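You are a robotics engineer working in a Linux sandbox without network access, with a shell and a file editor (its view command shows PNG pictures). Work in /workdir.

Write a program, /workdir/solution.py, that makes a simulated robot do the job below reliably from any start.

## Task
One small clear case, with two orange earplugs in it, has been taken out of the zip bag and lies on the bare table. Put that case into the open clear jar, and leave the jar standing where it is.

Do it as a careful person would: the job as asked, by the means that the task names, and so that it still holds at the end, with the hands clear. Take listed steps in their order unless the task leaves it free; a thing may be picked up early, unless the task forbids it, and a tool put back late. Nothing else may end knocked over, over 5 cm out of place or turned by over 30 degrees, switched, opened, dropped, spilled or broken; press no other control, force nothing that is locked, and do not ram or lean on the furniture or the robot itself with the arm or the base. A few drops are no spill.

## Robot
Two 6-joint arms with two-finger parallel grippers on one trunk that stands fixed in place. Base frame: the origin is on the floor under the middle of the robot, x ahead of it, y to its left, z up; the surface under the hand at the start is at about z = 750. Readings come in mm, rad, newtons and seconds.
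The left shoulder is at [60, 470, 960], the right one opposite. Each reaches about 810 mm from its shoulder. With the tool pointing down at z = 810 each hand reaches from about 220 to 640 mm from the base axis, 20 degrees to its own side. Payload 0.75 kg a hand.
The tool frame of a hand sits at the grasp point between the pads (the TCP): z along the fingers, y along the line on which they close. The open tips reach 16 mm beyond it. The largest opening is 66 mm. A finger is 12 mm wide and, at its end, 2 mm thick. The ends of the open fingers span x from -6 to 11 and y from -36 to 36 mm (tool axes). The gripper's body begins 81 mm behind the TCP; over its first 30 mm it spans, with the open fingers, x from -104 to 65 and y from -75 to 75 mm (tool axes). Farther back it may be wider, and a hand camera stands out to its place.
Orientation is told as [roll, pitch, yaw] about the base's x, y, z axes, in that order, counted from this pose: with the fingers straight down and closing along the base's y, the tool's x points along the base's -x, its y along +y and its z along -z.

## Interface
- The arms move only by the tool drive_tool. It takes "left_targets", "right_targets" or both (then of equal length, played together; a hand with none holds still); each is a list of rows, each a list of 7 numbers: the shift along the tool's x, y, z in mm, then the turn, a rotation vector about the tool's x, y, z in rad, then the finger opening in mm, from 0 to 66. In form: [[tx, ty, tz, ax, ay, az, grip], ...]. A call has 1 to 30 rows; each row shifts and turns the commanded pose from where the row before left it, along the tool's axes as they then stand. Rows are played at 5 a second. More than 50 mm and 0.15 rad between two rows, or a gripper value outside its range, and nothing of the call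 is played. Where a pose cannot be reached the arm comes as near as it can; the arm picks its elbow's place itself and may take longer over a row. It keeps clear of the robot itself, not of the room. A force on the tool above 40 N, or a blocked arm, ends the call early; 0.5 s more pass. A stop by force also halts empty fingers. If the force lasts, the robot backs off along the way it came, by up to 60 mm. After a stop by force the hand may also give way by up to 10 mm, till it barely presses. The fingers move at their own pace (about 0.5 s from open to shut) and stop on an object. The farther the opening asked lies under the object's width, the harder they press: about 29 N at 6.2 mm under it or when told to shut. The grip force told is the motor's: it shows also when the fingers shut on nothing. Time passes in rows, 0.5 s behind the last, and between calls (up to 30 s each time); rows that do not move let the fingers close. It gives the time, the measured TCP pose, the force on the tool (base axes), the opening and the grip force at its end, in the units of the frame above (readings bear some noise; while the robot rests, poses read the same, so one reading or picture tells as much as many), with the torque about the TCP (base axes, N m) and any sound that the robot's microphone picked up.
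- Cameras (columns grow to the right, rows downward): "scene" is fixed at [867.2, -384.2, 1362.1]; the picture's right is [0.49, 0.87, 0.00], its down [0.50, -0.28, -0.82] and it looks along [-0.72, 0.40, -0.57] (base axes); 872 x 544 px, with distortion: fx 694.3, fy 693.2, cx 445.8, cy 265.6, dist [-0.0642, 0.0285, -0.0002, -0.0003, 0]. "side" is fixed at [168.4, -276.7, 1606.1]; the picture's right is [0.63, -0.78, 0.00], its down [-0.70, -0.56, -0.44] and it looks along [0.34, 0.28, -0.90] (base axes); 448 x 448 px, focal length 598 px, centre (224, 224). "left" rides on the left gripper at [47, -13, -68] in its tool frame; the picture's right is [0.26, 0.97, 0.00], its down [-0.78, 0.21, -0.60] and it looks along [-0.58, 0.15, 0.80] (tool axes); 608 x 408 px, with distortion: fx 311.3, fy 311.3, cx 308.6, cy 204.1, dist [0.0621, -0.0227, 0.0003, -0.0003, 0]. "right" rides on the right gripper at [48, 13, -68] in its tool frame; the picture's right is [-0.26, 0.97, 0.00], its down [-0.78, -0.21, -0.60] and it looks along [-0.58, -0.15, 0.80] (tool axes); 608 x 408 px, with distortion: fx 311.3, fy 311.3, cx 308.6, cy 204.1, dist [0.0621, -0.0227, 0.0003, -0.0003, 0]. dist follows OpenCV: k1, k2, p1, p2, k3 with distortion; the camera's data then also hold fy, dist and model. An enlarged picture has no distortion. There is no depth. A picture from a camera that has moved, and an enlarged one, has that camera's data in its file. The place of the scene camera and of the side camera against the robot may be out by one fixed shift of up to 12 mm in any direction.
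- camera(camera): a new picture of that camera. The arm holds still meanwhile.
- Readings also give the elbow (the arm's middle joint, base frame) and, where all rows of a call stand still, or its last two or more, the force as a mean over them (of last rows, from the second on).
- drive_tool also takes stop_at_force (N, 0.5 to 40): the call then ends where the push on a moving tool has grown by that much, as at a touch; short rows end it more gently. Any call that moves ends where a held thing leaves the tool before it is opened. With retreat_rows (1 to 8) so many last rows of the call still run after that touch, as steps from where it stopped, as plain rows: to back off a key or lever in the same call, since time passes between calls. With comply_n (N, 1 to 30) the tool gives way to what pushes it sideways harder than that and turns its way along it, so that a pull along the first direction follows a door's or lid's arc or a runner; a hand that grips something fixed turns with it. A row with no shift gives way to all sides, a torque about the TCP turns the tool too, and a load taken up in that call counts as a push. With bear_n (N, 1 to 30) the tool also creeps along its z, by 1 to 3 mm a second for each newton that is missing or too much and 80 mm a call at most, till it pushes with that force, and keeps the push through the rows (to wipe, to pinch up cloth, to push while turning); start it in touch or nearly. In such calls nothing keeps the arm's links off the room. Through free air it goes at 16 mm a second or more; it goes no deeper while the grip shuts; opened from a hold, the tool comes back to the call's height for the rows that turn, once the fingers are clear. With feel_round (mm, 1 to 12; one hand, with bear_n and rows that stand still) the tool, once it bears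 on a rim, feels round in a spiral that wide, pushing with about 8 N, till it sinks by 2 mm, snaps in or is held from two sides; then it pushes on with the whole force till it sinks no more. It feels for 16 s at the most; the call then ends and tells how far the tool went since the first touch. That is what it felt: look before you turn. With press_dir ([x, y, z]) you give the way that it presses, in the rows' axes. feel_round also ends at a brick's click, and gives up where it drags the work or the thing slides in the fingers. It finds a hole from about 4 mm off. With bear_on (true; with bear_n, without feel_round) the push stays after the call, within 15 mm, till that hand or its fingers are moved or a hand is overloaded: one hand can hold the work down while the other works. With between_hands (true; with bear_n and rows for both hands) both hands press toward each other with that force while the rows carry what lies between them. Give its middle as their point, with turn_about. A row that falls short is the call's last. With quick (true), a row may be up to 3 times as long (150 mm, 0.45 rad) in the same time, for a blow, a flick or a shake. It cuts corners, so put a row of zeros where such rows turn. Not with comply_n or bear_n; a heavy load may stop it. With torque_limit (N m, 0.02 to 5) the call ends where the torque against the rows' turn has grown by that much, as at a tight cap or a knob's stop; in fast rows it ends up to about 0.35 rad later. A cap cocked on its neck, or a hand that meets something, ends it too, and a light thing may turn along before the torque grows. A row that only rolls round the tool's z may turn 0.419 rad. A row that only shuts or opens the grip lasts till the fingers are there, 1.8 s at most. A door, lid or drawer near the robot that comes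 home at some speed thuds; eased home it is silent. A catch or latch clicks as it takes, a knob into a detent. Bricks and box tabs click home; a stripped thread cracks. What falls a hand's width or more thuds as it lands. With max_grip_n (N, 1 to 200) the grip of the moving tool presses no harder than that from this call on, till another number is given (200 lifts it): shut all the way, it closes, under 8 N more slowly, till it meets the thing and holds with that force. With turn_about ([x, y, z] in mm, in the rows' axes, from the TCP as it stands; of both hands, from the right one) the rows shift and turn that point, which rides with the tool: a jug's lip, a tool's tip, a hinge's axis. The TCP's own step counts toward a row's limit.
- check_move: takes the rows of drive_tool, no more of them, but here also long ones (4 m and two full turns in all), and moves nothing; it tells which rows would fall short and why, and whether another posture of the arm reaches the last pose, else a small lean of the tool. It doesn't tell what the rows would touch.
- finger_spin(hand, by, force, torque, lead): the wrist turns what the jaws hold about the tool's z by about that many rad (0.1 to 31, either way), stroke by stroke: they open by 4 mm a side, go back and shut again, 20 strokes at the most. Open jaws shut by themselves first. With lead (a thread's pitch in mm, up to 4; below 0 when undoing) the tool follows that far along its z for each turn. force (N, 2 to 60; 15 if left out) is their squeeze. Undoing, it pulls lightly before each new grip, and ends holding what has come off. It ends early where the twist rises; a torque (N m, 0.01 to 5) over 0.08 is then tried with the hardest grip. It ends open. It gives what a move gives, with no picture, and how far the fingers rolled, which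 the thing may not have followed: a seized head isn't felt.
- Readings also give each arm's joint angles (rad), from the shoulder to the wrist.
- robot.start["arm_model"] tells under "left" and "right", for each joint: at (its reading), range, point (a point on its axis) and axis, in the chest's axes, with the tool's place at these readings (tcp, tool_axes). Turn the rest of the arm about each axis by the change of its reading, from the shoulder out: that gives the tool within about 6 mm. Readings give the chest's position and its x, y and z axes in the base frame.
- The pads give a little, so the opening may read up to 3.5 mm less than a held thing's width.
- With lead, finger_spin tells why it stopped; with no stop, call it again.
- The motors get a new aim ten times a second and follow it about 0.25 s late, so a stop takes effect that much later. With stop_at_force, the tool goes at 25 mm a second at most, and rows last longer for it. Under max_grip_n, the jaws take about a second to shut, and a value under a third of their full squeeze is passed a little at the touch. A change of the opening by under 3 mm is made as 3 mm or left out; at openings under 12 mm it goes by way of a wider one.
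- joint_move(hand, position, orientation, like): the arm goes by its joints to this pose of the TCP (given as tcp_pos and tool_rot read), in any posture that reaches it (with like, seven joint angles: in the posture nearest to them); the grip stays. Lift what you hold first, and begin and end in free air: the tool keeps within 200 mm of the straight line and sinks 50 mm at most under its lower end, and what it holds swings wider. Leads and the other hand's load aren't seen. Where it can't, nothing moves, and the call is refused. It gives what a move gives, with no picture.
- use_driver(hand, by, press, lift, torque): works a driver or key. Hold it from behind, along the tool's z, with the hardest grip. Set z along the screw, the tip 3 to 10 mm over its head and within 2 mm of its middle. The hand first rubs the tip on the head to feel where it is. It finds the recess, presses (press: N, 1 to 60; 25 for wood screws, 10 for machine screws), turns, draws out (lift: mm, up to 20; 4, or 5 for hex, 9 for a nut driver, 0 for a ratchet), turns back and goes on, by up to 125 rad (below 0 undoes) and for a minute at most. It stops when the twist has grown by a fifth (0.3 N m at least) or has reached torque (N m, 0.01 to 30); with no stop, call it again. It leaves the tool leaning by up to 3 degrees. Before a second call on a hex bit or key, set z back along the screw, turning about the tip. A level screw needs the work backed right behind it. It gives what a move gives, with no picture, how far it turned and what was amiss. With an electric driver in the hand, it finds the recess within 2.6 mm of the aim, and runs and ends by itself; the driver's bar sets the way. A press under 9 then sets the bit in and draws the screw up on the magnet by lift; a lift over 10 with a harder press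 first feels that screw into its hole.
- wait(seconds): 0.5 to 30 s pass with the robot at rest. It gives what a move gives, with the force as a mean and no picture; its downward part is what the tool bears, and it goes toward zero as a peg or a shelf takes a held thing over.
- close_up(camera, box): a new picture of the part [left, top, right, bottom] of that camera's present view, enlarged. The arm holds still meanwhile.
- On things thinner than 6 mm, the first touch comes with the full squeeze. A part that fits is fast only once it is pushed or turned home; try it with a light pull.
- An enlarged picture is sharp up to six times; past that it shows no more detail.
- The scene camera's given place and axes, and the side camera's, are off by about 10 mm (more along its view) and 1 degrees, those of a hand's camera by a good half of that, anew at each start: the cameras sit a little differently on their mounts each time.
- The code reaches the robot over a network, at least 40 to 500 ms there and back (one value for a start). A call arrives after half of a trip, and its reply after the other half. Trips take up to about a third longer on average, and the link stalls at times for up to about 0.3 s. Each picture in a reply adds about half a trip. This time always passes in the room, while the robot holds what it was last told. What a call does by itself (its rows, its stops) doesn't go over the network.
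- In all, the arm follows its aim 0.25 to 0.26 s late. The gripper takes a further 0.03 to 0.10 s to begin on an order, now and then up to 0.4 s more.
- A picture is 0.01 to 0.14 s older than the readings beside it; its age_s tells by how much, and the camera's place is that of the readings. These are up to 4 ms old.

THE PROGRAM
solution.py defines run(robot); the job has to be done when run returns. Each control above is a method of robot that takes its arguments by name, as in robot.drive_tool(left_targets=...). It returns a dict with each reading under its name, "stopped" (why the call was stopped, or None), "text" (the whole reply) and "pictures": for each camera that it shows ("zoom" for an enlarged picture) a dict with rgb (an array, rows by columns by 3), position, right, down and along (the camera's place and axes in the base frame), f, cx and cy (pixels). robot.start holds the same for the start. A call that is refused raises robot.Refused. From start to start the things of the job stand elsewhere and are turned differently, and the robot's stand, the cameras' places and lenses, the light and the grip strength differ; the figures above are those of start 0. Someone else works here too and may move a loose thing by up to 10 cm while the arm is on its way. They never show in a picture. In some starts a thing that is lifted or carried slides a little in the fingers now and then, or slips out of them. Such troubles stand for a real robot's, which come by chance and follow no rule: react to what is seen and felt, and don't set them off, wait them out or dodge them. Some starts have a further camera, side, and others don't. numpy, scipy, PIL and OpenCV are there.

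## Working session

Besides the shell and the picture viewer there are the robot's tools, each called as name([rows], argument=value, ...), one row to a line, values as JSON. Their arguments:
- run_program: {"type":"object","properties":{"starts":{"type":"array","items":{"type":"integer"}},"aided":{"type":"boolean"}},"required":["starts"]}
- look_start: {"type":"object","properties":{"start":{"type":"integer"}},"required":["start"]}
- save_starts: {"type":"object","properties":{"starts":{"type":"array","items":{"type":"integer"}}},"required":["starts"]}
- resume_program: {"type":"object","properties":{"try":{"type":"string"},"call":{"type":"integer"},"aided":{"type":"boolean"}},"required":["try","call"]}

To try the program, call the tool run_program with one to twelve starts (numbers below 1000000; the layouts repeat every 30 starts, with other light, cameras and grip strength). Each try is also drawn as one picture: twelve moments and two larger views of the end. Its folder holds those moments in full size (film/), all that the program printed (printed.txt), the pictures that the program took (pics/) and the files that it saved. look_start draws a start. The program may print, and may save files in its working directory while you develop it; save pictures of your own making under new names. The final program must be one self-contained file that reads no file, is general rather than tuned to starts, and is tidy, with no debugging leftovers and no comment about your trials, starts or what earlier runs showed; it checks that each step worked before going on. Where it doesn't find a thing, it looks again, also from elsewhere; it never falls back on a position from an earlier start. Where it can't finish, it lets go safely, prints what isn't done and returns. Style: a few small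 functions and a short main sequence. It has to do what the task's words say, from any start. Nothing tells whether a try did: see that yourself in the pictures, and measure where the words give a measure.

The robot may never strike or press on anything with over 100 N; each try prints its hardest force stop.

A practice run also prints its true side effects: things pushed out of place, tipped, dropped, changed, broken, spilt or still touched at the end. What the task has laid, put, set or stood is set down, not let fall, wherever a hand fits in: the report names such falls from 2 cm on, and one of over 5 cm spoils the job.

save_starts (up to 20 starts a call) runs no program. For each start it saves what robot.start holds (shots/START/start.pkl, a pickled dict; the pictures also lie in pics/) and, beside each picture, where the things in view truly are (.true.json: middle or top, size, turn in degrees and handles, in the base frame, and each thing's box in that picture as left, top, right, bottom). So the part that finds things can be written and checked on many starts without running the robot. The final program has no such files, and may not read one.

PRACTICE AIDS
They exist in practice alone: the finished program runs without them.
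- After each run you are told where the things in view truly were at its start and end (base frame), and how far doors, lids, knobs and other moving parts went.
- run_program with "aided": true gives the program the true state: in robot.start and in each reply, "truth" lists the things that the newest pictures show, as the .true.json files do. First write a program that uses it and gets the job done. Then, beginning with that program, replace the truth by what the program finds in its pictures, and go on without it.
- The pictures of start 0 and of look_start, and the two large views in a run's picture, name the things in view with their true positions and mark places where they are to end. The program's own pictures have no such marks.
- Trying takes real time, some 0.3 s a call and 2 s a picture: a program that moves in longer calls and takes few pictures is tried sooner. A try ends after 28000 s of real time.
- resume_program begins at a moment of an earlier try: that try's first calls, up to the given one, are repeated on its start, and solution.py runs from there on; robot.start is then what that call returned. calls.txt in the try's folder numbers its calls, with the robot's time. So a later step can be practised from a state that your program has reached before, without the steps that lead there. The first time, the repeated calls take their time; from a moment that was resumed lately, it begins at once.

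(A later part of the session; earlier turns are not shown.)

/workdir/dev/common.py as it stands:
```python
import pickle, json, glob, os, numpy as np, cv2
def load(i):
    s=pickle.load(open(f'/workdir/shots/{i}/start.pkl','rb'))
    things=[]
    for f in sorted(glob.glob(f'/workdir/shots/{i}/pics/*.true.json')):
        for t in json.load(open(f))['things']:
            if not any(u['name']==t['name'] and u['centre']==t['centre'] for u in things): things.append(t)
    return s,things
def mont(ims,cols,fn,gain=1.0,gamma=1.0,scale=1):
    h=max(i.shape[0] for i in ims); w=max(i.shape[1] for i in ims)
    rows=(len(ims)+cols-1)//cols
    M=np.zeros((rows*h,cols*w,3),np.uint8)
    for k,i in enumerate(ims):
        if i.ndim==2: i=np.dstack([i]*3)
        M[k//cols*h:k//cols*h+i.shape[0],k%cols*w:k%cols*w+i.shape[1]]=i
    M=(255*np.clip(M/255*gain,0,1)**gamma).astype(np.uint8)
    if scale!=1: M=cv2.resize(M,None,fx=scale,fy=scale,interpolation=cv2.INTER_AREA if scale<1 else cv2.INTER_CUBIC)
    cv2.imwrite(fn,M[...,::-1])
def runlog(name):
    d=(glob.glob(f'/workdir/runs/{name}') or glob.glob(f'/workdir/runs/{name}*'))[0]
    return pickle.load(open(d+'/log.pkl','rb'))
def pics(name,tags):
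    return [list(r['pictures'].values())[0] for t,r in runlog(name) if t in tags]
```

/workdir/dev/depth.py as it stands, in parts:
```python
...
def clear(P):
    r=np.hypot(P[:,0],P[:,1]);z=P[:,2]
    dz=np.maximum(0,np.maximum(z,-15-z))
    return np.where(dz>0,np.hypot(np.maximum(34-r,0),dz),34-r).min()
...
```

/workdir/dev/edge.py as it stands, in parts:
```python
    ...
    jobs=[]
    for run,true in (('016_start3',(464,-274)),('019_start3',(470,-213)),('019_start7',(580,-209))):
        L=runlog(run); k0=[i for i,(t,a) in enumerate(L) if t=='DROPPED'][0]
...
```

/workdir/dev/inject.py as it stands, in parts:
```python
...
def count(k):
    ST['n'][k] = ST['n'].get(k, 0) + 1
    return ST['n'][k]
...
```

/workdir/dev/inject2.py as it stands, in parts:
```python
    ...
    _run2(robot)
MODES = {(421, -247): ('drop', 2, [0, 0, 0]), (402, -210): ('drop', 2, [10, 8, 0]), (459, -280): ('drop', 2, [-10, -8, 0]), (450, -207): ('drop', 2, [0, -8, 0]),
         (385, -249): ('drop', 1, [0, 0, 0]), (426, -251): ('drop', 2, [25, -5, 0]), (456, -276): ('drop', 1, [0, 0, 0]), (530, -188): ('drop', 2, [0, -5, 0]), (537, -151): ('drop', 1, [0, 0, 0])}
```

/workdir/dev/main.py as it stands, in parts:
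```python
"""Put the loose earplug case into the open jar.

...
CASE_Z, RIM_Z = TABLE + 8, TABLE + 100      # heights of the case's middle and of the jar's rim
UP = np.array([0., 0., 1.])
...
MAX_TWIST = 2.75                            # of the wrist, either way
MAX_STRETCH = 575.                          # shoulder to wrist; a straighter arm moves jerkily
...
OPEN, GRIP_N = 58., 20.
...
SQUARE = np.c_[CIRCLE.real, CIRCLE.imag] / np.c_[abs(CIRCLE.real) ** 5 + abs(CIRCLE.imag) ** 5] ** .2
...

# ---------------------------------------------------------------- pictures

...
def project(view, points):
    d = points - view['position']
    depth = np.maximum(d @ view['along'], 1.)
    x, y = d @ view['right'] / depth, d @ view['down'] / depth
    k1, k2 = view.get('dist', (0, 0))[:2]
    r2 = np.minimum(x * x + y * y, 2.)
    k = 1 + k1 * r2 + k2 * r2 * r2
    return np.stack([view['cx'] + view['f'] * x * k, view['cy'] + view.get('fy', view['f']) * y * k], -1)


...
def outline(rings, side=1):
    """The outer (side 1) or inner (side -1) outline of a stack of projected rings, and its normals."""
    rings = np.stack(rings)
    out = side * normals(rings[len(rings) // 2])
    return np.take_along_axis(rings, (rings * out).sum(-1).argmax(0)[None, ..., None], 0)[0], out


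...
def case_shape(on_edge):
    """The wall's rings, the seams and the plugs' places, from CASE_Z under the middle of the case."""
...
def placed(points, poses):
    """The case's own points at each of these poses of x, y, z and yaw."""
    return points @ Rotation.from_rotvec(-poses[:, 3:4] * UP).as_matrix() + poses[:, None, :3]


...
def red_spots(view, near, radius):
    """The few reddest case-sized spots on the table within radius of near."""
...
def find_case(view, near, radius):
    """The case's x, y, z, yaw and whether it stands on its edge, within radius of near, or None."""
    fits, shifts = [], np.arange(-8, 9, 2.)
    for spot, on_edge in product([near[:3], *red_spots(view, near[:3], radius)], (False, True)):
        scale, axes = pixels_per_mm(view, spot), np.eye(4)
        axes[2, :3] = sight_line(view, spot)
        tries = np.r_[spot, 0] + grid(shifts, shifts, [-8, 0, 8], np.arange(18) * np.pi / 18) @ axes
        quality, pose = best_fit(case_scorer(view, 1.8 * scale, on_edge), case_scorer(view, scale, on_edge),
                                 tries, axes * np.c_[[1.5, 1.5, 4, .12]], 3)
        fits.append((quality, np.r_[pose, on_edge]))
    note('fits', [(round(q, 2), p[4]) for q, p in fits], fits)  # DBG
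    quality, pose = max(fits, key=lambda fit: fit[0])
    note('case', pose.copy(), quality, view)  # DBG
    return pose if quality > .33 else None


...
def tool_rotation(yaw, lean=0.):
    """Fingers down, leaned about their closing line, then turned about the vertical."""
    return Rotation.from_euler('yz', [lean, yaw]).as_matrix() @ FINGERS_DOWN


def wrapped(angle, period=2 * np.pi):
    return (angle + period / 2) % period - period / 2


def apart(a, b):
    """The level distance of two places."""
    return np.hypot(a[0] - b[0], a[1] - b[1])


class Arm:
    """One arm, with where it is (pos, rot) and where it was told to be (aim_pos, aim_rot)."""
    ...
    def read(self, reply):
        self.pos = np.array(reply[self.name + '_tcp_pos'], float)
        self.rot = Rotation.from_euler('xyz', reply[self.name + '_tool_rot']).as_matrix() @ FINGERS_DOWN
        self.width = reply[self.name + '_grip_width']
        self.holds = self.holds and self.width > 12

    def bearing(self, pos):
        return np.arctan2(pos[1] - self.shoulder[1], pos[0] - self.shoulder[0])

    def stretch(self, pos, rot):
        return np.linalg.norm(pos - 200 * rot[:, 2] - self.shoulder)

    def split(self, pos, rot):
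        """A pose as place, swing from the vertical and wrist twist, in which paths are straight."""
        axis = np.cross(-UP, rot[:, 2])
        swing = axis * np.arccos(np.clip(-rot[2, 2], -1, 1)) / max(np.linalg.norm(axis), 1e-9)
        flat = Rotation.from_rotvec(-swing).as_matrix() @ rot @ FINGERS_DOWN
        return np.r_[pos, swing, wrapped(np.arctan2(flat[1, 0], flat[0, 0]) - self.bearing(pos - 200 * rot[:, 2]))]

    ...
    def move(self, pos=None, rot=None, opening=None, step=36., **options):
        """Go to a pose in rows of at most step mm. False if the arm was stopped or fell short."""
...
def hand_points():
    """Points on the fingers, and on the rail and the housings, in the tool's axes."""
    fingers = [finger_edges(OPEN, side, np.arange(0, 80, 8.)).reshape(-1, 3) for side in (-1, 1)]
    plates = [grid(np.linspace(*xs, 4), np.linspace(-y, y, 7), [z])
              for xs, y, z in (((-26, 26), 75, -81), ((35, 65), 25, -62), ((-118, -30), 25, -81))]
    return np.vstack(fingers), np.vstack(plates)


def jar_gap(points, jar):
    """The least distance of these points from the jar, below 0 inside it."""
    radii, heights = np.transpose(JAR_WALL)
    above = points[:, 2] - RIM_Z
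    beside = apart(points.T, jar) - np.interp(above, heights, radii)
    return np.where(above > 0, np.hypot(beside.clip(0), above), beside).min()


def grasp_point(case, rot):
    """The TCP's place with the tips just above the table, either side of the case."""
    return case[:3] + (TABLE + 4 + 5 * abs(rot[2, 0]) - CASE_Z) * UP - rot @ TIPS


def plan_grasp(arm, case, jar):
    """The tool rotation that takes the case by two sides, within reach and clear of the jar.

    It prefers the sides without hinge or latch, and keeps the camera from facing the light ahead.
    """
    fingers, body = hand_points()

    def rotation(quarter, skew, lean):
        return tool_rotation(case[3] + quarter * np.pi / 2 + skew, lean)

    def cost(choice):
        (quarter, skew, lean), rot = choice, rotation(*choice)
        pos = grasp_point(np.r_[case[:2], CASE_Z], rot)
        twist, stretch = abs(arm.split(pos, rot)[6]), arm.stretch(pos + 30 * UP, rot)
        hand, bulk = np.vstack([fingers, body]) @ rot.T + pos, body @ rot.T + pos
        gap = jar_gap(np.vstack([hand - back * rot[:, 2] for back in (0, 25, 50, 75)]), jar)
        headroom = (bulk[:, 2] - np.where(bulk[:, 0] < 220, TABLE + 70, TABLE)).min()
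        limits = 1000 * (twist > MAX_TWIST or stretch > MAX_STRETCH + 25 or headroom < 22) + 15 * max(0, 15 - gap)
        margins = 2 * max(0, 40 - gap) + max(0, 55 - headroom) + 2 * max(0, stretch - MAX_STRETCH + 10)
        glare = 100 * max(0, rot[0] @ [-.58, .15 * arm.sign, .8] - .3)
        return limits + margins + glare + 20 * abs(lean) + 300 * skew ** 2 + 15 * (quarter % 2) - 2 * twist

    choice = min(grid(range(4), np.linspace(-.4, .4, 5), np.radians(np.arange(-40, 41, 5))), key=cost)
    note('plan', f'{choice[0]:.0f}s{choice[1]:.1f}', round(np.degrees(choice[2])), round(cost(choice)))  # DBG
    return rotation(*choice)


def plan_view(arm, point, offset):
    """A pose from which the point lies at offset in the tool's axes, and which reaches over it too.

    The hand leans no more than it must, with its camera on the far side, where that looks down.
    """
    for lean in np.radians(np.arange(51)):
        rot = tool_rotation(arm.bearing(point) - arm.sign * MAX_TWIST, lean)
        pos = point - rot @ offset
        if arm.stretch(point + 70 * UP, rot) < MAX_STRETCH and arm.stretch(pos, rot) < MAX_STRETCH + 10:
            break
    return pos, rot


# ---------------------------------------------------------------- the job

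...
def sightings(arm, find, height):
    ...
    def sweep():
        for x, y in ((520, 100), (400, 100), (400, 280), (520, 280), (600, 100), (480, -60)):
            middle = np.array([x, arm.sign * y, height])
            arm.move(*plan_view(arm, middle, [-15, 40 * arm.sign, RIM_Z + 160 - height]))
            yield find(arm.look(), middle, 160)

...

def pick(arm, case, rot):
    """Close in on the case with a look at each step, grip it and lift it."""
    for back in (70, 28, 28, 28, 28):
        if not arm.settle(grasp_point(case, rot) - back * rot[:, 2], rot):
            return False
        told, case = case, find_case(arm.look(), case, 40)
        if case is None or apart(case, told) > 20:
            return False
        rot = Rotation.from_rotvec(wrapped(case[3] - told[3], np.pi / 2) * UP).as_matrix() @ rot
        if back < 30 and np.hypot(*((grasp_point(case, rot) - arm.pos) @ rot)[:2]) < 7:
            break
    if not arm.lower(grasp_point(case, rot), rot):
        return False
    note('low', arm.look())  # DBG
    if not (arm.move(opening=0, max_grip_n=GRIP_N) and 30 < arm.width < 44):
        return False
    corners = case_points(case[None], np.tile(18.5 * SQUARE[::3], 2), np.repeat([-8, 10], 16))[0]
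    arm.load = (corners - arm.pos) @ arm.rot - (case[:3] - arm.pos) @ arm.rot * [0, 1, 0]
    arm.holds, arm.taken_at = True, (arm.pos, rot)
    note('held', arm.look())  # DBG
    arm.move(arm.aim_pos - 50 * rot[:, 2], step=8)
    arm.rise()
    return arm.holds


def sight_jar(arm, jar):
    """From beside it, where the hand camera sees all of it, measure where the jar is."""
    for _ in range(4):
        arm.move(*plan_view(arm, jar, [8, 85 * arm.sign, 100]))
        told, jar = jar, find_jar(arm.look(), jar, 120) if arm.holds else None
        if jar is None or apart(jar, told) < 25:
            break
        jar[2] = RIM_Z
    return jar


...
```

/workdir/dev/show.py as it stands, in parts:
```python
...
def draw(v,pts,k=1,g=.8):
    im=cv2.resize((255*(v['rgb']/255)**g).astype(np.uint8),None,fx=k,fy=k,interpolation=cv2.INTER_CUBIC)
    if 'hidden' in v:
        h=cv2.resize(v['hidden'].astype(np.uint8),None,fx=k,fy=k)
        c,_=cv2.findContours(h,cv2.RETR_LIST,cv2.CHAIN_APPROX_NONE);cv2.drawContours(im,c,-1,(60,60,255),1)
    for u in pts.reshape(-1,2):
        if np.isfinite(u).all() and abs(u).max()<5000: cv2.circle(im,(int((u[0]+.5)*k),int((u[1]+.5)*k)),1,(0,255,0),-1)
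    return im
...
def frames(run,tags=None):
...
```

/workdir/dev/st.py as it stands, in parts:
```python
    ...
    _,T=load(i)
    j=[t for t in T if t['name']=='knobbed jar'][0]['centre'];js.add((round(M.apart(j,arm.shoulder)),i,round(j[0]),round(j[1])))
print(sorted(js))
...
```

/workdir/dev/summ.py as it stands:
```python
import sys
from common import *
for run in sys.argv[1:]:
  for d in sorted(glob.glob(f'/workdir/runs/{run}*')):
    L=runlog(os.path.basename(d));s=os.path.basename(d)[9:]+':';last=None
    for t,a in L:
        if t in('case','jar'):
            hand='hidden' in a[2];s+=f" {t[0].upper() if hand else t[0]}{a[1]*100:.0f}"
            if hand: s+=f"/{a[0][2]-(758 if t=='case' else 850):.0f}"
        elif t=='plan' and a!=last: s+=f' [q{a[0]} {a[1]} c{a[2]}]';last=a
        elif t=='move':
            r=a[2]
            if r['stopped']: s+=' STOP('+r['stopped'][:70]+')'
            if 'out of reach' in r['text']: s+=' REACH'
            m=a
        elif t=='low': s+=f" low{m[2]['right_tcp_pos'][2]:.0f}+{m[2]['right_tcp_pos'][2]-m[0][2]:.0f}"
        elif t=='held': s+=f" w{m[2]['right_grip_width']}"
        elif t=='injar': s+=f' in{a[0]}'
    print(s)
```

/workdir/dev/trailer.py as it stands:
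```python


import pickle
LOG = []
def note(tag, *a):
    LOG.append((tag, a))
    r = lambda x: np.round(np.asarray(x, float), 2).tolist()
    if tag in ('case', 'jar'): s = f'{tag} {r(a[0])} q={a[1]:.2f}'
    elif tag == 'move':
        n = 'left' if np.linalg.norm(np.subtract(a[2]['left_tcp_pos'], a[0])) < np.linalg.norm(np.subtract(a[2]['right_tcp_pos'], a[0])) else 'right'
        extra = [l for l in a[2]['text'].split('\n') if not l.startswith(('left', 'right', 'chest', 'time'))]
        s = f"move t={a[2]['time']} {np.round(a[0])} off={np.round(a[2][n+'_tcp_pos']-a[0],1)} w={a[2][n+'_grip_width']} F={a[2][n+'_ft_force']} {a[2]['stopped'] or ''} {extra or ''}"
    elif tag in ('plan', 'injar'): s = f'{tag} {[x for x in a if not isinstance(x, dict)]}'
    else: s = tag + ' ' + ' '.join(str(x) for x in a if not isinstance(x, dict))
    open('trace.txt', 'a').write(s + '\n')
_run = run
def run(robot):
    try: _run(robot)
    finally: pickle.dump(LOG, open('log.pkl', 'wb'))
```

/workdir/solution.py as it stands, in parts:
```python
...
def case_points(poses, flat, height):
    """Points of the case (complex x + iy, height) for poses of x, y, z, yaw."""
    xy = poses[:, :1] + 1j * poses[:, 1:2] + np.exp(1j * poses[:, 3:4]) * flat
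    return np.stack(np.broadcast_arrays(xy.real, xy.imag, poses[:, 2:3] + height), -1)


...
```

View /workdir/dev/m.png

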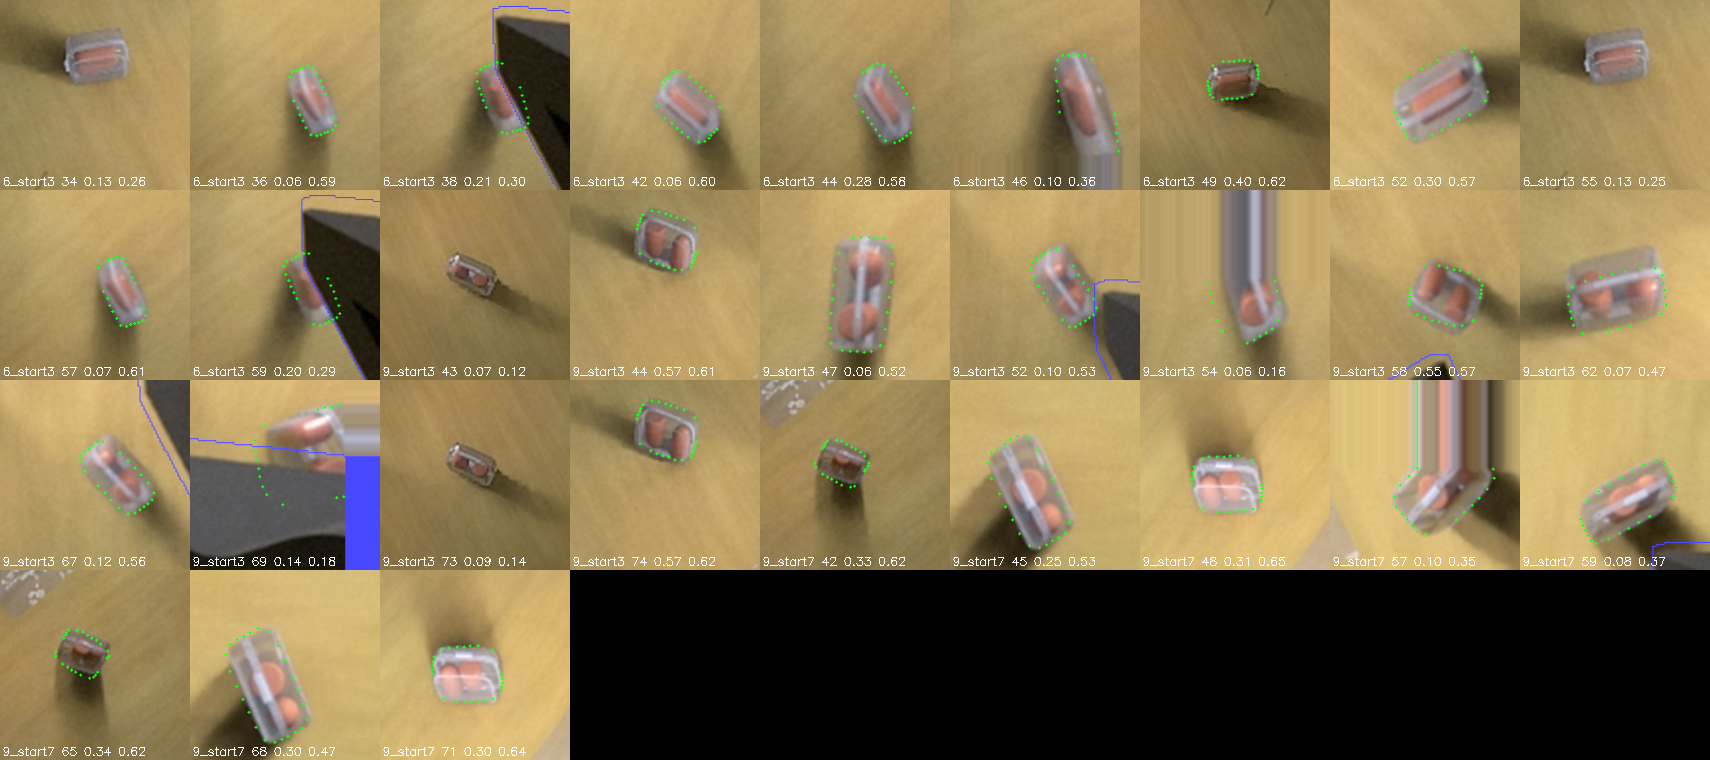

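```bash
cd /workdir/dev && cat > edge2.py <<'E'
import sys,time,numpy as np
np.set_printoptions(suppress=True)
from common import *
import main as M
from multiprocessing import Pool
N=[]
M.note=lambda *a: N.append(a)
def job(run):
    L=runlog(run); out=[]
    views=[(k,a[0],a[1],a[2]) for k,(t,a) in enumerate(L) if t=='case']
    for k,p,q,v in views:
        N.clear(); hand='hidden' in v
        M.find_case(v,p[:3]*[1,1,0]+[0,0,758.] if hand else np.array([500,0,758.]),140 if hand else 400)
        fits=[x for x in N if x[0]=='fits'][0][2]
        b=lambda e,on:max([x for x in fits if x[1][4]==e and (M.apart(x[1],p)<30 and q>.33)==on],key=lambda x:x[0],default=(0,np.zeros(5)))
        out.append((run,k,hand,q,b(0,True),b(1,True),b(0,False),b(1,False)))
    return out
if __name__=='__main__':
    runs=[os.path.basename(d) for p in ('013','014','015') for d in sorted(glob.glob(f'/workdir/runs/{p}*'))]
    R=sum(Pool(2).map(job,runs,1),[])
    pickle.dump(R,open('edge2.pkl','wb'))
    for hand in (0,1):
        X=[r for r in R if r[2]==hand]
        print('hand',hand,len(X),'max |dq| flat',max(abs(r[3]-r[4][0]) for r in X if r[3]>.33).round(2))
        print(' stand-flat top',[(r[0][9:],r[1],round(r[4][0],2),round(r[5][0],2)) for r in sorted(X,key=lambda r:r[4][0]-r[5][0]) if r[3]>.33][:6])
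        print(' false flat',[(r[0][9:],r[1],round(r[6][0],2),r[6][1][:2].round()) for r in sorted(X,key=lambda r:-r[6][0])][:5])
        print(' false stand',[(r[0][9:],r[1],round(r[7][0],2),r[7][1][:2].round()) for r in sorted(X,key=lambda r:-r[7][0])][:8])
E
OMP_NUM_THREADS=1 timeout 560 python edge2.py 2>&1 | sed 's/np.float64//g; s/array//g'
```

```text
hand 0 56 max |dq| flat 0.0
 stand-flat top [('5029', 8, (0.41), (0.45)), ('700222', 8, (0.66), (0.61)), ('900243', 8, (0.52), (0.45)), ('700222', 36, (0.56), (0.48)), ('5158', 8, (0.49), (0.4)), ('4024', 8, (0.68), (0.51))]
 false flat [('6042', 9, (0.32), ([395., -79.])), ('4065', 11, (0.27), ([ 200., -396.])), ('700222', 14, (0.24), ([ 412., -390.])), ('6076', 9, (0.24), ([231., -81.])), ('4009', 9, (0.23), ([ 286., -361.]))]
 false stand [('900243', 8, (0.47), ([ 540., -272.])), ('6042', 9, (0.4), ([396., -82.])), ('700222', 31, (0.38), ([736., 382.])), ('6114', 9, (0.34), ([723., 335.])), ('6114', 3, (0.34), ([723., 335.])), ('5158', 8, (0.32), ([ 554., -228.])), ('4024', 8, (0.31), ([712., 357.])), ('6176', 8, (0.31), ([668., 331.]))]
hand 1 82 max |dq| flat 0.02
 stand-flat top [('6009', 7, (0.75), (0.48)), ('4024', 6, (0.78), (0.49)), ('4049', 6, (0.78), (0.48)), ('6114', 7, (0.77), (0.47)), ('6009', 13, (0.77), (0.46)), ('5158', 6, (0.8), (0.48))]
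 false flat [('6009', 7, (0.14), ([305.,  93.])), ('6009', 16, (0.12), ([267.,  81.])), ('6042', 18, (0.11), ([451., -73.])), ('6114', 13, (0.1), ([290., 107.])), ('6076', 16, (0.09), ([320., -46.]))]
 false stand [('6042', 18, (0.16), ([435., -67.])), ('6009', 7, (0.13), ([310.,  87.])), ('6114', 13, (0.11), ([290., 105.])), ('6114', 7, (0.11), ([290., 115.])), ('6209', 12, (0.1), ([ 651., -137.])), ('6042', 7, (0.1), ([503.,  14.])), ('6009', 13, (0.1), ([ 264., -163.])), ('900243', 15, (0.09), ([ 383., -348.]))]
```

```bash
cd /workdir/dev && cat > edge3.py <<'E'
import sys,time,numpy as np
np.set_printoptions(suppress=True)
from common import *
import main as M
from show import draw
from multiprocessing import Pool
N=[]
M.note=lambda *a: N.append(a)
def job(a):
    name,v,near,case=a
    N.clear(); M.find_case(v,near,160)
    fits=[x for x in N if x[0]=='fits'][0][2]
    b=lambda e:max([x for x in fits if x[1][4]==e and min(M.apart(x[1],c) for c in case)>55],key=lambda x:x[0],default=(0,np.zeros(5)))
    return name,b(0),b(1)
if __name__=='__main__':
    jobs=[]
    for i in range(0,40,2):
        s,th=load(i); c=min((t for t in th if t['name']=='earplug case'),key=lambda t:t['centre'][0])['centre']
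        j=[t for t in th if t['name']=='knobbed jar'][0]['centre']
        jobs.append((f's{i}L',s['pictures']['left'],np.array([j[0]-25,j[1]+330,758.]),[c]))
        jobs.append((f's{i}R',s['pictures']['right'],np.array([j[0]+60,j[1],758.]),[c]))
    for p in ('013','014','015'):
        for d in sorted(glob.glob(f'/workdir/runs/{p}*')):
            n=os.path.basename(d); L=runlog(n)
            J=[a for t,a in L if t=='jar' and 'hidden' in a[2]]
            for a in (J[0],J[-1]): jobs.append((n[9:],a[2],np.r_[a[0][:2]+[110,0],758.],[a[0]]))
    for n,true in (('019_start3',(470,-213)),('019_start7',(580,-209)),('016_start3',(464,-274))):
        L=runlog(n);k0=[i for i,(t,a) in enumerate(L) if t=='DROPPED'][0]
        for a in [a for t,a in L[k0:] if t=='case' and 'hidden' in a[2]][:8]:
            v=a[2];jobs.append((n,v,v['position']+v['along']*(758-v['position'][2])/v['along'][2],[true]))
    R=Pool(2).map(job,jobs,1); ims=[]
    print(len(R),'flat',sorted(round(r[1][0],2) for r in R)[-6:])
    for r,j in sorted(zip(R,jobs),key=lambda x:-x[0][2][0])[:9]:
        v=j[1];s=r[2];c=M.project(v,s[1][:3])
        uv=M.outline([M.project(v,M.placed(g,s[1][None])) for g in M.case_shape(True)[0]])[0]
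        im=cv2.getRectSubPix(draw(v,uv[:,::2],2),(190,190),(float(2*c[0]),float(2*c[1])))
        cv2.putText(im,f'{r[0]} {s[0]:.2f}',(2,185),0,.45,(255,255,255),1); ims.append(im)
    mont(ims,9,'m.png',gain=1.2)
E
OMP_NUM_THREADS=1 timeout 560 python edge3.py 2>&1 | sed 's/np.float64//g; s/array//g'
```

```text
112 flat [(0.21), (0.23), (0.23), (0.23), (0.24), (0.26)]
```

View /workdir/dev/m.png

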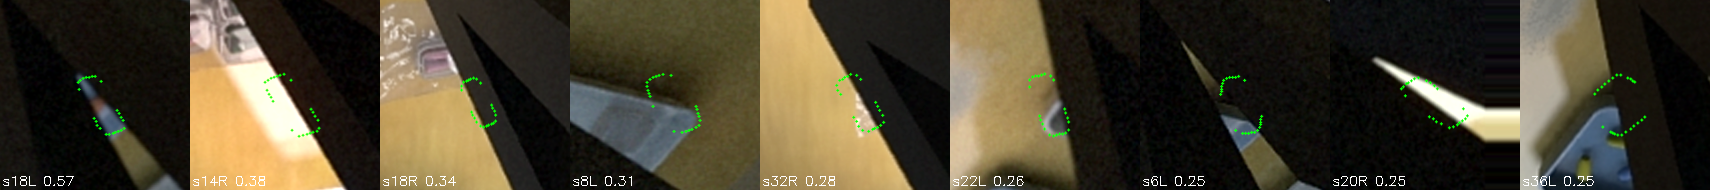

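```bash
cd /workdir/dev && python - <<'E'
from common import *
import main as M
ims=[]
for i in (18,8,36,3,27,11):
    s,th=load(i); j=[t for t in th if t['name']=='knobbed jar'][0]['centre']
    v=s['pictures']['scene']; c=M.project(v,np.array([j[0]+20,j[1]+430,760.]))
    ims.append(cv2.resize(cv2.getRectSubPix(v['rgb'],(210,160),(float(c[0]),float(c[1]))),None,fx=2.5,fy=2.5,interpolation=cv2.INTER_CUBIC))
mont(ims,3,'m.png',gain=1.2)
E
```

```text
(no output)
```

View /workdir/dev/m.png

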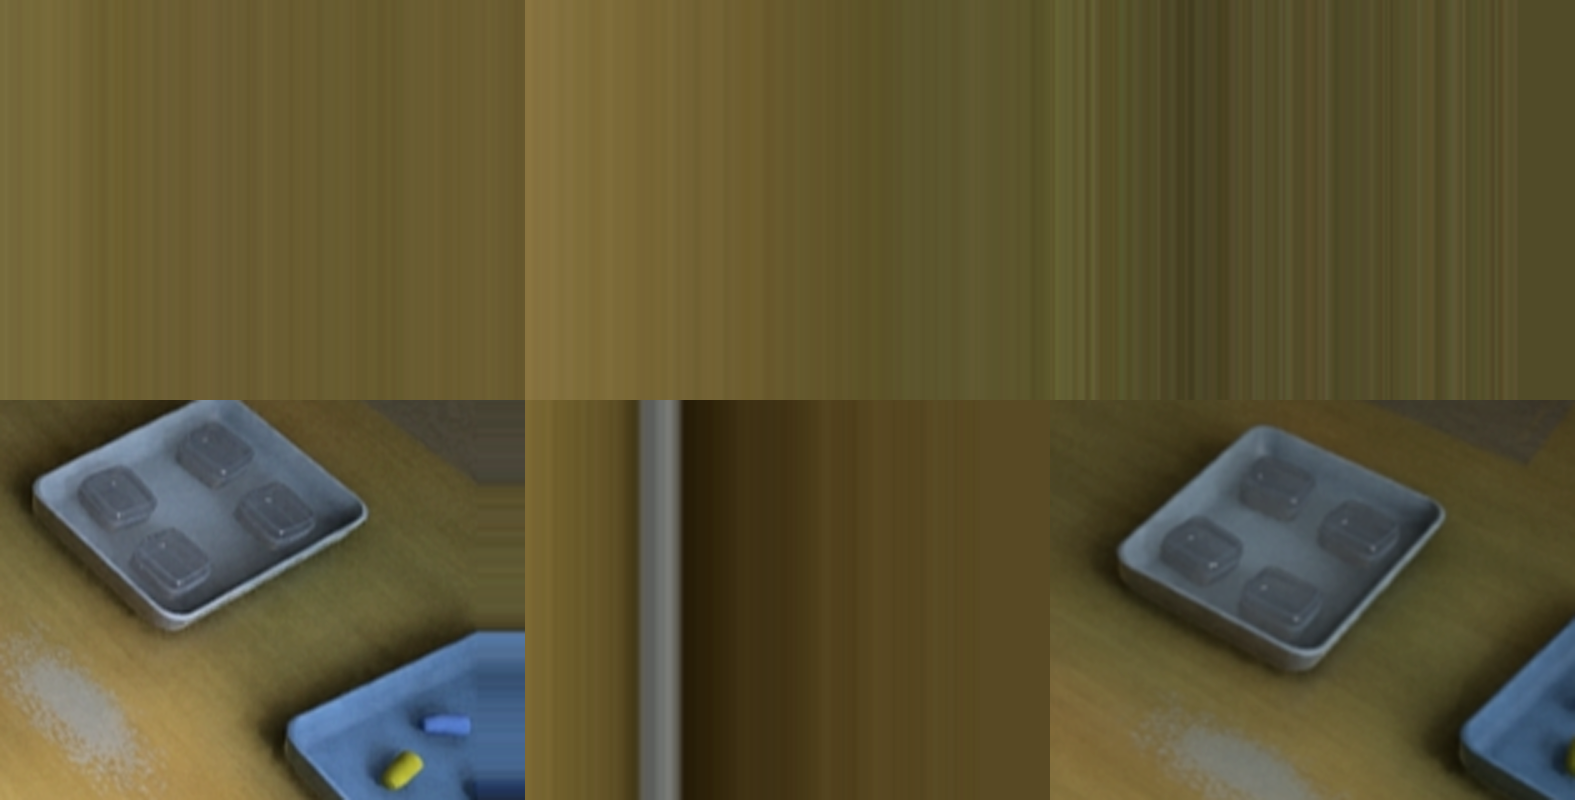

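```bash
cd /workdir/dev && python - <<'E'
s=open('main.py').read()
def rep(a,b,n=1):
    global s
    assert s.count(a)==n,(a,s.count(a))
    s=s.replace(a,b)
rep('''    """The case's x, y, z, yaw and whether it stands on its edge, within radius of near, or None."""
    fits, shifts = [], np.arange(-8, 9, 2.)
    for spot, on_edge in product([near[:3], *red_spots(view, near[:3], radius)], (False, True)):
''','''    """The case's x, y, z, yaw and whether it stands on its edge, within radius of near, or None.

    Only the hand camera is near enough to tell a case on its edge from other things.
    """
    fits, shifts = [], np.arange(-8, 9, 2.)
    for spot, on_edge in product([near[:3], *red_spots(view, near[:3], radius)], {False, 'hidden' in view}):
''')
rep('''    if not (arm.move(opening=0, max_grip_n=GRIP_N) and 30 < arm.width < 44):
        return False
    corners = case_points(case[None], np.tile(18.5 * SQUARE[::3], 2), np.repeat([-8, 10], 16))[0]
''','''    on_edge = case[4]
    if not (arm.move(opening=0, max_grip_n=GRIP_N) and (14 if on_edge else 30) < arm.width < 44):
        return False
    corners = placed(np.vstack(case_shape(on_edge)[0])[::3] * [1.1, 1.1, 1], case[None])[0]
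''')
rep('''def wrapped(angle''','''def lean_of(rot):
    return np.arcsin(rot[2, 0])


def wrapped(angle''')
a=s.index('def plan_view('); b=s.index('# ---------------------------------------------------------------- the job')
s=s[:a].rstrip('\n')+'\n\n\n'+s[b:]
rep('''def plan_grasp(arm, case, jar):
    """The tool rotation that takes the case by two sides, within reach and clear of the jar.

    It prefers the sides without hinge or latch, and keeps the camera from facing the light ahead.
    """
    fingers, body = hand_points()
''','''def plan_view(arm, point, aside=85, ahead=100):
    """A pose with the point ahead of the fingers and aside of them, and which reaches over it too.

    The camera is on the far side, where it looks down. The hand leans no more than it must,
    or as far as keeps a held case level.
    """
    least = max(lean_of(arm.taken_at[1]), 0) if arm.holds else 0
    for lean in np.arange(least, .89, .02):
        rot = tool_rotation(arm.bearing(point) - arm.sign * MAX_TWIST, lean)
        pos = point - rot @ [8, aside * arm.sign, ahead]
        if arm.stretch(point + 70 * UP, rot) < MAX_STRETCH and arm.stretch(pos, rot) < MAX_STRETCH + 10:
            break
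    return pos, rot


def plan_grasp(arm, case, jar):
    """The tool rotation that takes the case by two sides, within reach and clear of the jar.

    It prefers the sides without hinge or latch, and keeps the camera from facing the light ahead.
    It leans much as the hand will over the jar, since a case that goes in tilted can tumble and open.
    """
    fingers, body = hand_points()
    lean_at_jar = lean_of(plan_view(arm, jar)[1])
''')
rep('''        return limits + margins + glare + 20 * abs(lean) + 300 * skew ** 2 + 15 * (quarter % 2) - 2 * twist
''','''        tilt = 150 * max(0, lean_at_jar - lean - .07) + 20 * abs(lean)
        return limits + margins + glare + tilt + 300 * skew ** 2 + 15 * (quarter % 2) - 2 * twist
''')
rep("plan_view(arm, middle, [-15, 40 * arm.sign, RIM_Z + 160 - height])","plan_view(arm, middle, 40, RIM_Z + 160 - height)")
rep("plan_view(arm, jar, [8, 85 * arm.sign, 100])","plan_view(arm, jar)")
open('main.py','w').write(s)
E
cat > p4.py <<'E'
from common import *
import main as M, types
M.note=lambda *a: N.append(a)
for i in range(30):
    s,th=load(i); c=min((t for t in th if t['name']=='earplug case'),key=lambda t:t['centre'][0]); j=[t for t in th if t['name']=='knobbed jar'][0]['centre']
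    arm=M.Arm(types.SimpleNamespace(start=s),'right'); N=[]
    case=np.r_[c['centre'][:2],758,np.radians(c['yaw']+90),0]; jar=np.r_[j[:2],850.]
    rot=M.plan_grasp(arm,case,jar); pos=M.grasp_point(case,rot)
    f,b=M.hand_points(); hand=np.vstack([f,b])@rot.T+pos
    rl=np.degrees(M.lean_of(M.plan_view(arm,jar)[1]))
    print(i,c['centre'][:2],j[:2],N[-1][1:],'rel %.0f tilt %.0f'%(rl,max(0,rl-N[-1][2])),'tw %.1f st %.0f gap %.0f head %.0f'%(arm.split(pos,rot)[6],arm.stretch(pos,rot),M.jar_gap(np.vstack([hand-k*rot[:,2] for k in (0,25,50,75)]),jar),(b@rot.T+pos)[:,2].min()-750))
E
python p4.py
```

```text
0 [414.0, -200.0] [505.0, -48.0] ('0s0.0', 15, 2) rel 19 tilt 4 tw -2.3 st 405 gap 92 head 68
1 [421.0, -247.0] [505.0, -48.0] ('0s0.0', 15, 3) rel 19 tilt 4 tw -1.6 st 420 gap 130 head 68
2 [402.0, -210.0] [505.0, -48.0] ('2s0.0', 15, 3) rel 19 tilt 4 tw 1.6 st 424 gap 76 head 68
3 [459.0, -280.0] [505.0, -98.0] ('2s0.0', 5, -2) rel 9 tilt 4 tw -2.3 st 429 gap 89 head 85
4 [450.0, -207.0] [555.0, -48.0] ('0s0.0', 25, 19) rel 31 tilt 6 tw -2.6 st 388 gap 129 head 44
5 [461.0, -208.0] [505.0, -98.0] ('3s0.0', 20, 19) rel 9 tilt 0 tw -1.6 st 468 gap 40 head 57
6 [385.0, -249.0] [505.0, -48.0] ('2s0.0', 15, 4) rel 19 tilt 4 tw -1.4 st 397 gap 133 head 68
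7 [426.0, -251.0] [505.0, -48.0] ('0s0.0', 15, 2) rel 19 tilt 4 tw 2.1 st 395 gap 107 head 68
8 [456.0, -276.0] [505.0, -98.0] ('0s0.0', 5, -2) rel 9 tilt 4 tw -2.2 st 430 gap 86 head 85
9 [405.0, -71.0] [505.0, -48.0] ('3s0.0', 25, 30) rel 19 tilt 0 tw 2.5 st 454 gap 41 head 44
10 [483.0, -236.0] [505.0, -98.0] ('2s0.0', 20, 2) rel 9 tilt 0 tw 2.7 st 415 gap 42 head 57
11 [374.0, -79.0] [505.0, -48.0] ('0s0.0', 15, 1) rel 19 tilt 4 tw 2.5 st 456 gap 55 head 68
12 [392.0, -74.0] [505.0, -48.0] ('2s0.2', 20, 19) rel 19 tilt 0 tw 1.6 st 511 gap 38 head 57
13 [389.0, -194.0] [505.0, -98.0] ('2s0.0', 10, 0) rel 9 tilt 0 tw -1.9 st 417 gap 44 head 80
14 [379.0, -105.0] [505.0, -48.0] ('2s0.0', 15, 1) rel 19 tilt 4 tw -2.6 st 437 gap 50 head 68
15 [428.0, -104.0] [555.0, -48.0] ('2s0.0', 25, 29) rel 31 tilt 6 tw -1.9 st 483 gap 36 head 44
16 [393.0, -125.0] [505.0, -148.0] ('1s0.0', 20, 25) rel 0 tilt 0 tw 1.5 st 477 gap 37 head 57
17 [404.0, -195.0] [505.0, -98.0] ('0s0.0', 20, 3) rel 9 tilt 0 tw 1.8 st 419 gap 41 head 57
18 [458.0, -232.0] [505.0, -48.0] ('2s0.0', 15, 3) rel 19 tilt 4 tw 1.9 st 444 gap 65 head 68
19 [530.0, -188.0] [605.0, -48.0] ('2s0.0', 25, 53) rel 44 tilt 19 tw -2.2 st 488 gap 93 head 44
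20 [383.0, -188.0] [505.0, -48.0] ('0s0.0', 15, 3) rel 19 tilt 4 tw 1.8 st 413 gap 78 head 68
21 [434.0, -174.0] [505.0, -48.0] ('2s0.0', 15, 1) rel 19 tilt 4 tw -2.7 st 427 gap 65 head 68
22 [437.0, -252.0] [505.0, -98.0] ('2s0.0', 5, -2) rel 9 tilt 4 tw 2.1 st 426 gap 57 head 85
23 [416.0, -200.0] [505.0, -48.0] ('0s0.0', 15, 2) rel 19 tilt 4 tw 2.3 st 409 gap 76 head 68
24 [402.0, -36.0] [505.0, -48.0] ('3s0.0', 30, 44) rel 19 tilt 0 tw 2.7 st 454 gap 40 head 32
25 [429.0, -233.0] [505.0, -98.0] ('2s0.0', 5, -1) rel 9 tilt 4 tw -1.4 st 441 gap 44 head 85
26 [493.0, -158.0] [505.0, -48.0] ('2s0.0', 20, 8) rel 19 tilt 0 tw -2.5 st 474 gap 37 head 57
27 [373.0, -314.0] [505.0, -148.0] ('2s0.0', 0, -4) rel 0 tilt 0 tw -1.8 st 350 gap 102 head 82
28 [426.0, -232.0] [555.0, -98.0] ('2s0.0', 20, 2) rel 21 tilt 1 tw 2.3 st 386 gap 98 head 57
29 [537.0, -151.0] [605.0, -48.0] ('1s-0.2', 25, 81) rel 44 tilt 19 tw -1.6 st 563 gap 41 head 44
```

```bash
cd /workdir/dev && sed -i 's/tilt = 150 \* max/tilt = 200 * max/' main.py && python p4.py | sed -n '5p;16p;20p;30p' && python - <<'E'
t=open('/workdir/dev/inject2.py').read()
t=t.replace("(459, -280): ('drop', 2, [-10, -8, 0])","(459, -280): ('edge',)").replace("(456, -276): ('drop', 1, [0, 0, 0])","(456, -276): ('edge',)")
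t=t.replace("def pick(arm, case, rot):","def pick(arm, case, rot):\n    global note")
open('/workdir/dev/inject2.py','w').write(t)
t=open('/workdir/dev/trailer.py').read()
t=t.replace("elif tag in ('plan', 'injar')","elif tag == 'fits': s = f'fits {sorted([(float(q), int(e)) for q, e in a[0]])[::-1][:3]}'\n    elif tag in ('plan', 'injar')")
open('/workdir/dev/trailer.py','w').write(t)
t=open('/workdir/dev/summ.py').read()
t=t.replace("""if hand: s+=f"/{""","""if t=='case' and len(a[0])>4 and a[0][4]: s+='e'
            if hand: s+=f"/{""")
open('/workdir/dev/summ.py','w').write(t)
E
cat main.py trailer.py inject2.py > ../solution.py; python -m pyflakes ../solution.py 2>/dev/null | head
```

```text
4 [450.0, -207.0] [555.0, -48.0] ('0s0.0', 25, 21) rel 31 tilt 6 tw -2.6 st 388 gap 129 head 44
15 [428.0, -104.0] [555.0, -48.0] ('2s0.0', 30, 31) rel 31 tilt 1 tw -1.9 st 478 gap 40 head 32
19 [530.0, -188.0] [605.0, -48.0] ('2s0.0', 30, 63) rel 44 tilt 14 tw -2.2 st 478 gap 102 head 32
29 [537.0, -151.0] [605.0, -48.0] ('1s-0.2', 30, 91) rel 44 tilt 14 tw -1.6 st 563 gap 45 head 32
```

run_program(starts=[3], aided=true)

```text
start 3: the program ran to its end; ended at 584 s after 215 calls; force stops 0; side effects: none; picture: runs/020_start3/film.png
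truly, at the start (base frame, mm): earplug case middle [459.0, -280.0, 755.0], turned -18.0 degrees; knobbed jar middle [505.0, -98.0, 800.0], turned -160.0 degrees; jar lid middle [350.0, 60.0, 772.0], turned 180.0 degrees; case lid middle [594.0, -63.0, 784.0], turned to -0.0 degrees (shut 0.0, open 170.0); earplug middle [593.0, -56.0, 775.0], turned -177.0 degrees; case lid middle [453.0, 292.0, 769.0], turned to -0.0 degrees (shut 0.0, open 170.0); earplug middle [595.0, -70.0, 775.0], turned 3.0 degrees; earplug case middle [594.0, -63.0, 773.0], turned -90.0 degrees; case lid middle [594.0, -59.0, 766.0], turned to -0.0 degrees (shut 0.0, open 170.0); earplug middle [586.0, -61.0, 758.0], turned -81.0 degrees; case lid middle [596.0, -100.0, 784.0], turned to -0.0 degrees (shut 0.0, open 170.0); spare case middle [453.0, 292.0, 759.0], turned -96.0 degrees; earplug middle [589.0, -102.0, 775.0], turned -80.0 degrees; case lid middle [505.0, 285.0, 769.0], turned to -0.0 degrees (shut 0.0, open 170.0); earplug case middle [594.0, -60.0, 756.0], turned -174.0 degrees; earplug middle [600.0, -58.0, 758.0], turned 99.0 degrees
truly, at the end (base frame, mm): earplug case middle [465.0, -275.0, 767.0], turned -11.0 degrees; knobbed jar middle [505.0, -98.0, 800.0], turned -160.0 degrees; case lid middle [454.0, 372.0, 769.0], turned to -0.0 degrees (shut 0.0, open 170.0); case lid middle [453.0, 292.0, 769.0], turned to -0.0 degrees (shut 0.0, open 170.0); spare case middle [454.0, 372.0, 759.0], turned -83.0 degrees; spare case middle [453.0, 292.0, 759.0], turned -96.0 degrees; case lid middle [507.0, 368.0, 769.0], turned to -0.0 degrees (shut 0.0, open 170.0); sorting tray middle [480.0, 330.0, 761.0], turned -88.0 degrees; earplug middle [467.0, -277.0, 768.0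], turned -105.0 degrees; case lid middle [475.0, -278.0, 767.0], turned to -0.0 degrees (shut 0.0, open 170.0); spare case middle [507.0, 368.0, 759.0], turned -92.0 degrees; case lid middle [505.0, 285.0, 769.0], turned to -0.0 degrees (shut 0.0, open 170.0); earplug middle [467.0, -276.0, 757.0], turned 77.0 degrees; spare case middle [505.0, 285.0, 759.0], turned -87.0 degrees; spare zip bag middle [477.0, 603.0, 751.0]
truly, parts that move: case lid turns from 0 (shut) to 170 (open) degrees: -0 at the start, -0 to -0 on the way, -0 at the end; case lid turns from 0 (shut) to 170 (open) degrees: -0 at the start, -0 to -0 on the way, -0 at the end; case lid turns from 0 (shut) to 170 (open) degrees: -0 at the start, -0 to -0 on the way, -0 at the end; case lid turns from 0 (shut) to 170 (open) degrees: -0 at the start, -0 to -0 on the way, -0 at the end; case lid turns from 0 (shut) to 170 (open) degrees: -0 at the start, -0 to -0 on the way, -0 at the end; case lid turns from 0 (shut) to 170 (open) degrees: -0 at the start, -0 to -0 on the way, -0 at the end; case lid turns from 0 (shut) to 170 (open) degrees: -0 at the start, -0 to -0 on the way, -0 at the end; case lid turns from 0 (shut) to 170 (open) degrees: -0 at the start, -0 to -0 on the way, -0 at the end
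mode ('edge',)
Not done: the case is not in the jar.
```

```bash
cd /workdir/dev && python summ.py 020 | cut -c1-700; python show.py all 020_start3
```

```text
3: j55 c81 [q2s0.0 10 c-1] C78/5 j56 c80 [q2s0.0 5 c-3] C55/4 C54/3 C62/3 low773+3 w35.9 REACH c11 C15e/2 C13e/5 C4e/3 C60e/-0 [q2s0.0 10 c-1] C69e/-0 j55 c43 [q2s0.0 5 c-2] C67e/-1 C69e/-2 C14e/2 C7e/3 j55 c41 [q0s0.0 10 c-1] C66e/1 j55 c31 j59 c13 [q2s0.0 10 c-1] C66e/-1 j55 c43 C69e/-0 C69e/-3 c11 C16e/4 C13e/3 C5e/4 C59e/-0 C68e/0 j55 c41 [q2s0.0 5 c-2] C68e/-2 C70e/-2 C15/3 C10e/2 j56 c43 [q0s0.0 10 c-1] C66e/1 j55 c37 [q2s0.0 5 c-3] C61e/-1 j55 c42 [q2s0.0 10 c-1] C65e/-1 C71e/-2 c11 C16e/3 C13e/2 C4e/2 C59e/-0 C67e/-1 j56 c42 [q2s0.0 5 c-2] C68e/-2 C70e/-2 C16e/2 C8e/1 j55 c41 [q2s0.0 10 c-1] C70e/-1 j55 c44 [q2s0.0 5 c-2] C65e/-2 C70e/-2 c12 C16e/3 C14e/3 C4e/4 C59e/0 [q2s0.0 10 c-1]
```

View /workdir/dev/m.png

```text
read_image /workdir/dev/m.png failed: ret.returncode=1, ret.stderr=b'convert: the picture is 1920x4340 pixels; each side may be at most 4096\n'
```

```bash
cd /workdir/dev && grep -A26 DROPPED ../runs/020_start3/trace.txt | cut -c1-170 | tail -12; grep -A45 DROPPED ../runs/020_start3/trace.txt | tail -19 | cut -c1-170; python - <<'E'
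from show import *
fr=frames('020_start3'); mont(fr[8:16],4,'m.png')
E
```

```text
fits [(0.04, 1), (0.04, 1), (0.02, 0)]
case [392.68, -278.75, 761.05, 2.28, 1.0] q=0.04
move t=93.5 [ 512. -320. 1010.] off=[-6.1  1.8 21.9] w=58.5 F=[-17.8, -5.6, -8.1]  
fits [(0.6, 1), (0.31, 0), (0.1, 1)]
case [464.79, -285.99, 758.0, 1.31, 1.0] q=0.60
plan ['2s0.0', 10, -1]
move t=103.4 [ 461. -301.  931.] off=[13.1 -4.8 28.2] w=58.5 F=[17.7, 5.7, 1.5]  
move t=105.9 [ 461. -301.  931.] off=[ 1.5 -0.2 10.3] w=58.5 F=[17.9, 6.3, -0.3]  
fits [(0.69, 1), (0.69, 1), (0.1, 1)]
case [469.3, -282.73, 757.89, 1.34, 1.0] q=0.69
jar [515.24, -97.93, 848.97, -0.0, 0.01] q=0.55
fits [(0.43, 0), (0.07, 0), (0.03, 0)]
case [472.64, -276.88, 761.53, 2.73, 0.0] q=0.43
plan ['2s0.0', 5, -2]
move t=114.1 [ 465. -293.  866.] off=[ 5.   0.3 26.1] w=58.5 F=[-1.2, -1.2, 5.2]  
move t=116.0 [ 466. -290.  830.] off=[ 8.2  1.2 26.8] w=58.5 F=[3.1, 0.7, 5.4]  
fits [(0.67, 1), (0.67, 1), (0.26, 0)]
case [467.72, -281.32, 757.0, 1.32, 1.0] q=0.67
move t=118.5 [ 458. -289.  823.] off=[ 6.9  0.9 21.8] w=58.5 F=[7.6, 2.8, 3.3]  
move t=120.4 [ 459. -286.  787.] off=[10.3  1.5 27.5] w=58.5 F=[3.0, 1.2, 5.1]  
fits [(0.69, 1), (0.69, 1), (0.24, 0)]
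case [466.95, -280.48, 755.74, 1.34, 1.0] q=0.69
move t=124.4 [ 457. -283.  758.] off=[10.1  1.3 25.7] w=58.5 F=[-1.1, -1.0, 5.2]  
move t=125.3 [ 457. -283.  780.] off=[4.1 1.2 6.1] w=58.5 F=[13.2, 4.5, -8.1]  
move t=126.2 [ 457. -283.  780.] off=[3.7 1.1 6.4] w=58.5 F=[11.5, 4.5, -9.2]  
move t=128.8 [ 457. -283.  919.] off=[-0.4  0.9  5. ] w=58.5 F=[-0.5, 0.6, -8.9]  
move t=133.5 [ 300. -380. 1080.] off=[-4.7  0.3  8.4] w=58.5 F=[6.1, 1.8, -0.8]  
move t=140.2 [ 488. -165.  978.] off=[-32.6 -34.1  37.4] w=58.5 F=[-10.6, -9.3, -1.6]  
move t=141.9 [ 488. -165.  978.] off=[-4.1 -3.9 23.8] w=58.5 F=[-13.1, -10.7, -2.6]  
fits [(0.14, 1), (0.14, 0), (0.13, 1)]
case [540.42, -100.6, 759.53, 1.6, 1.0] q=0.14
```

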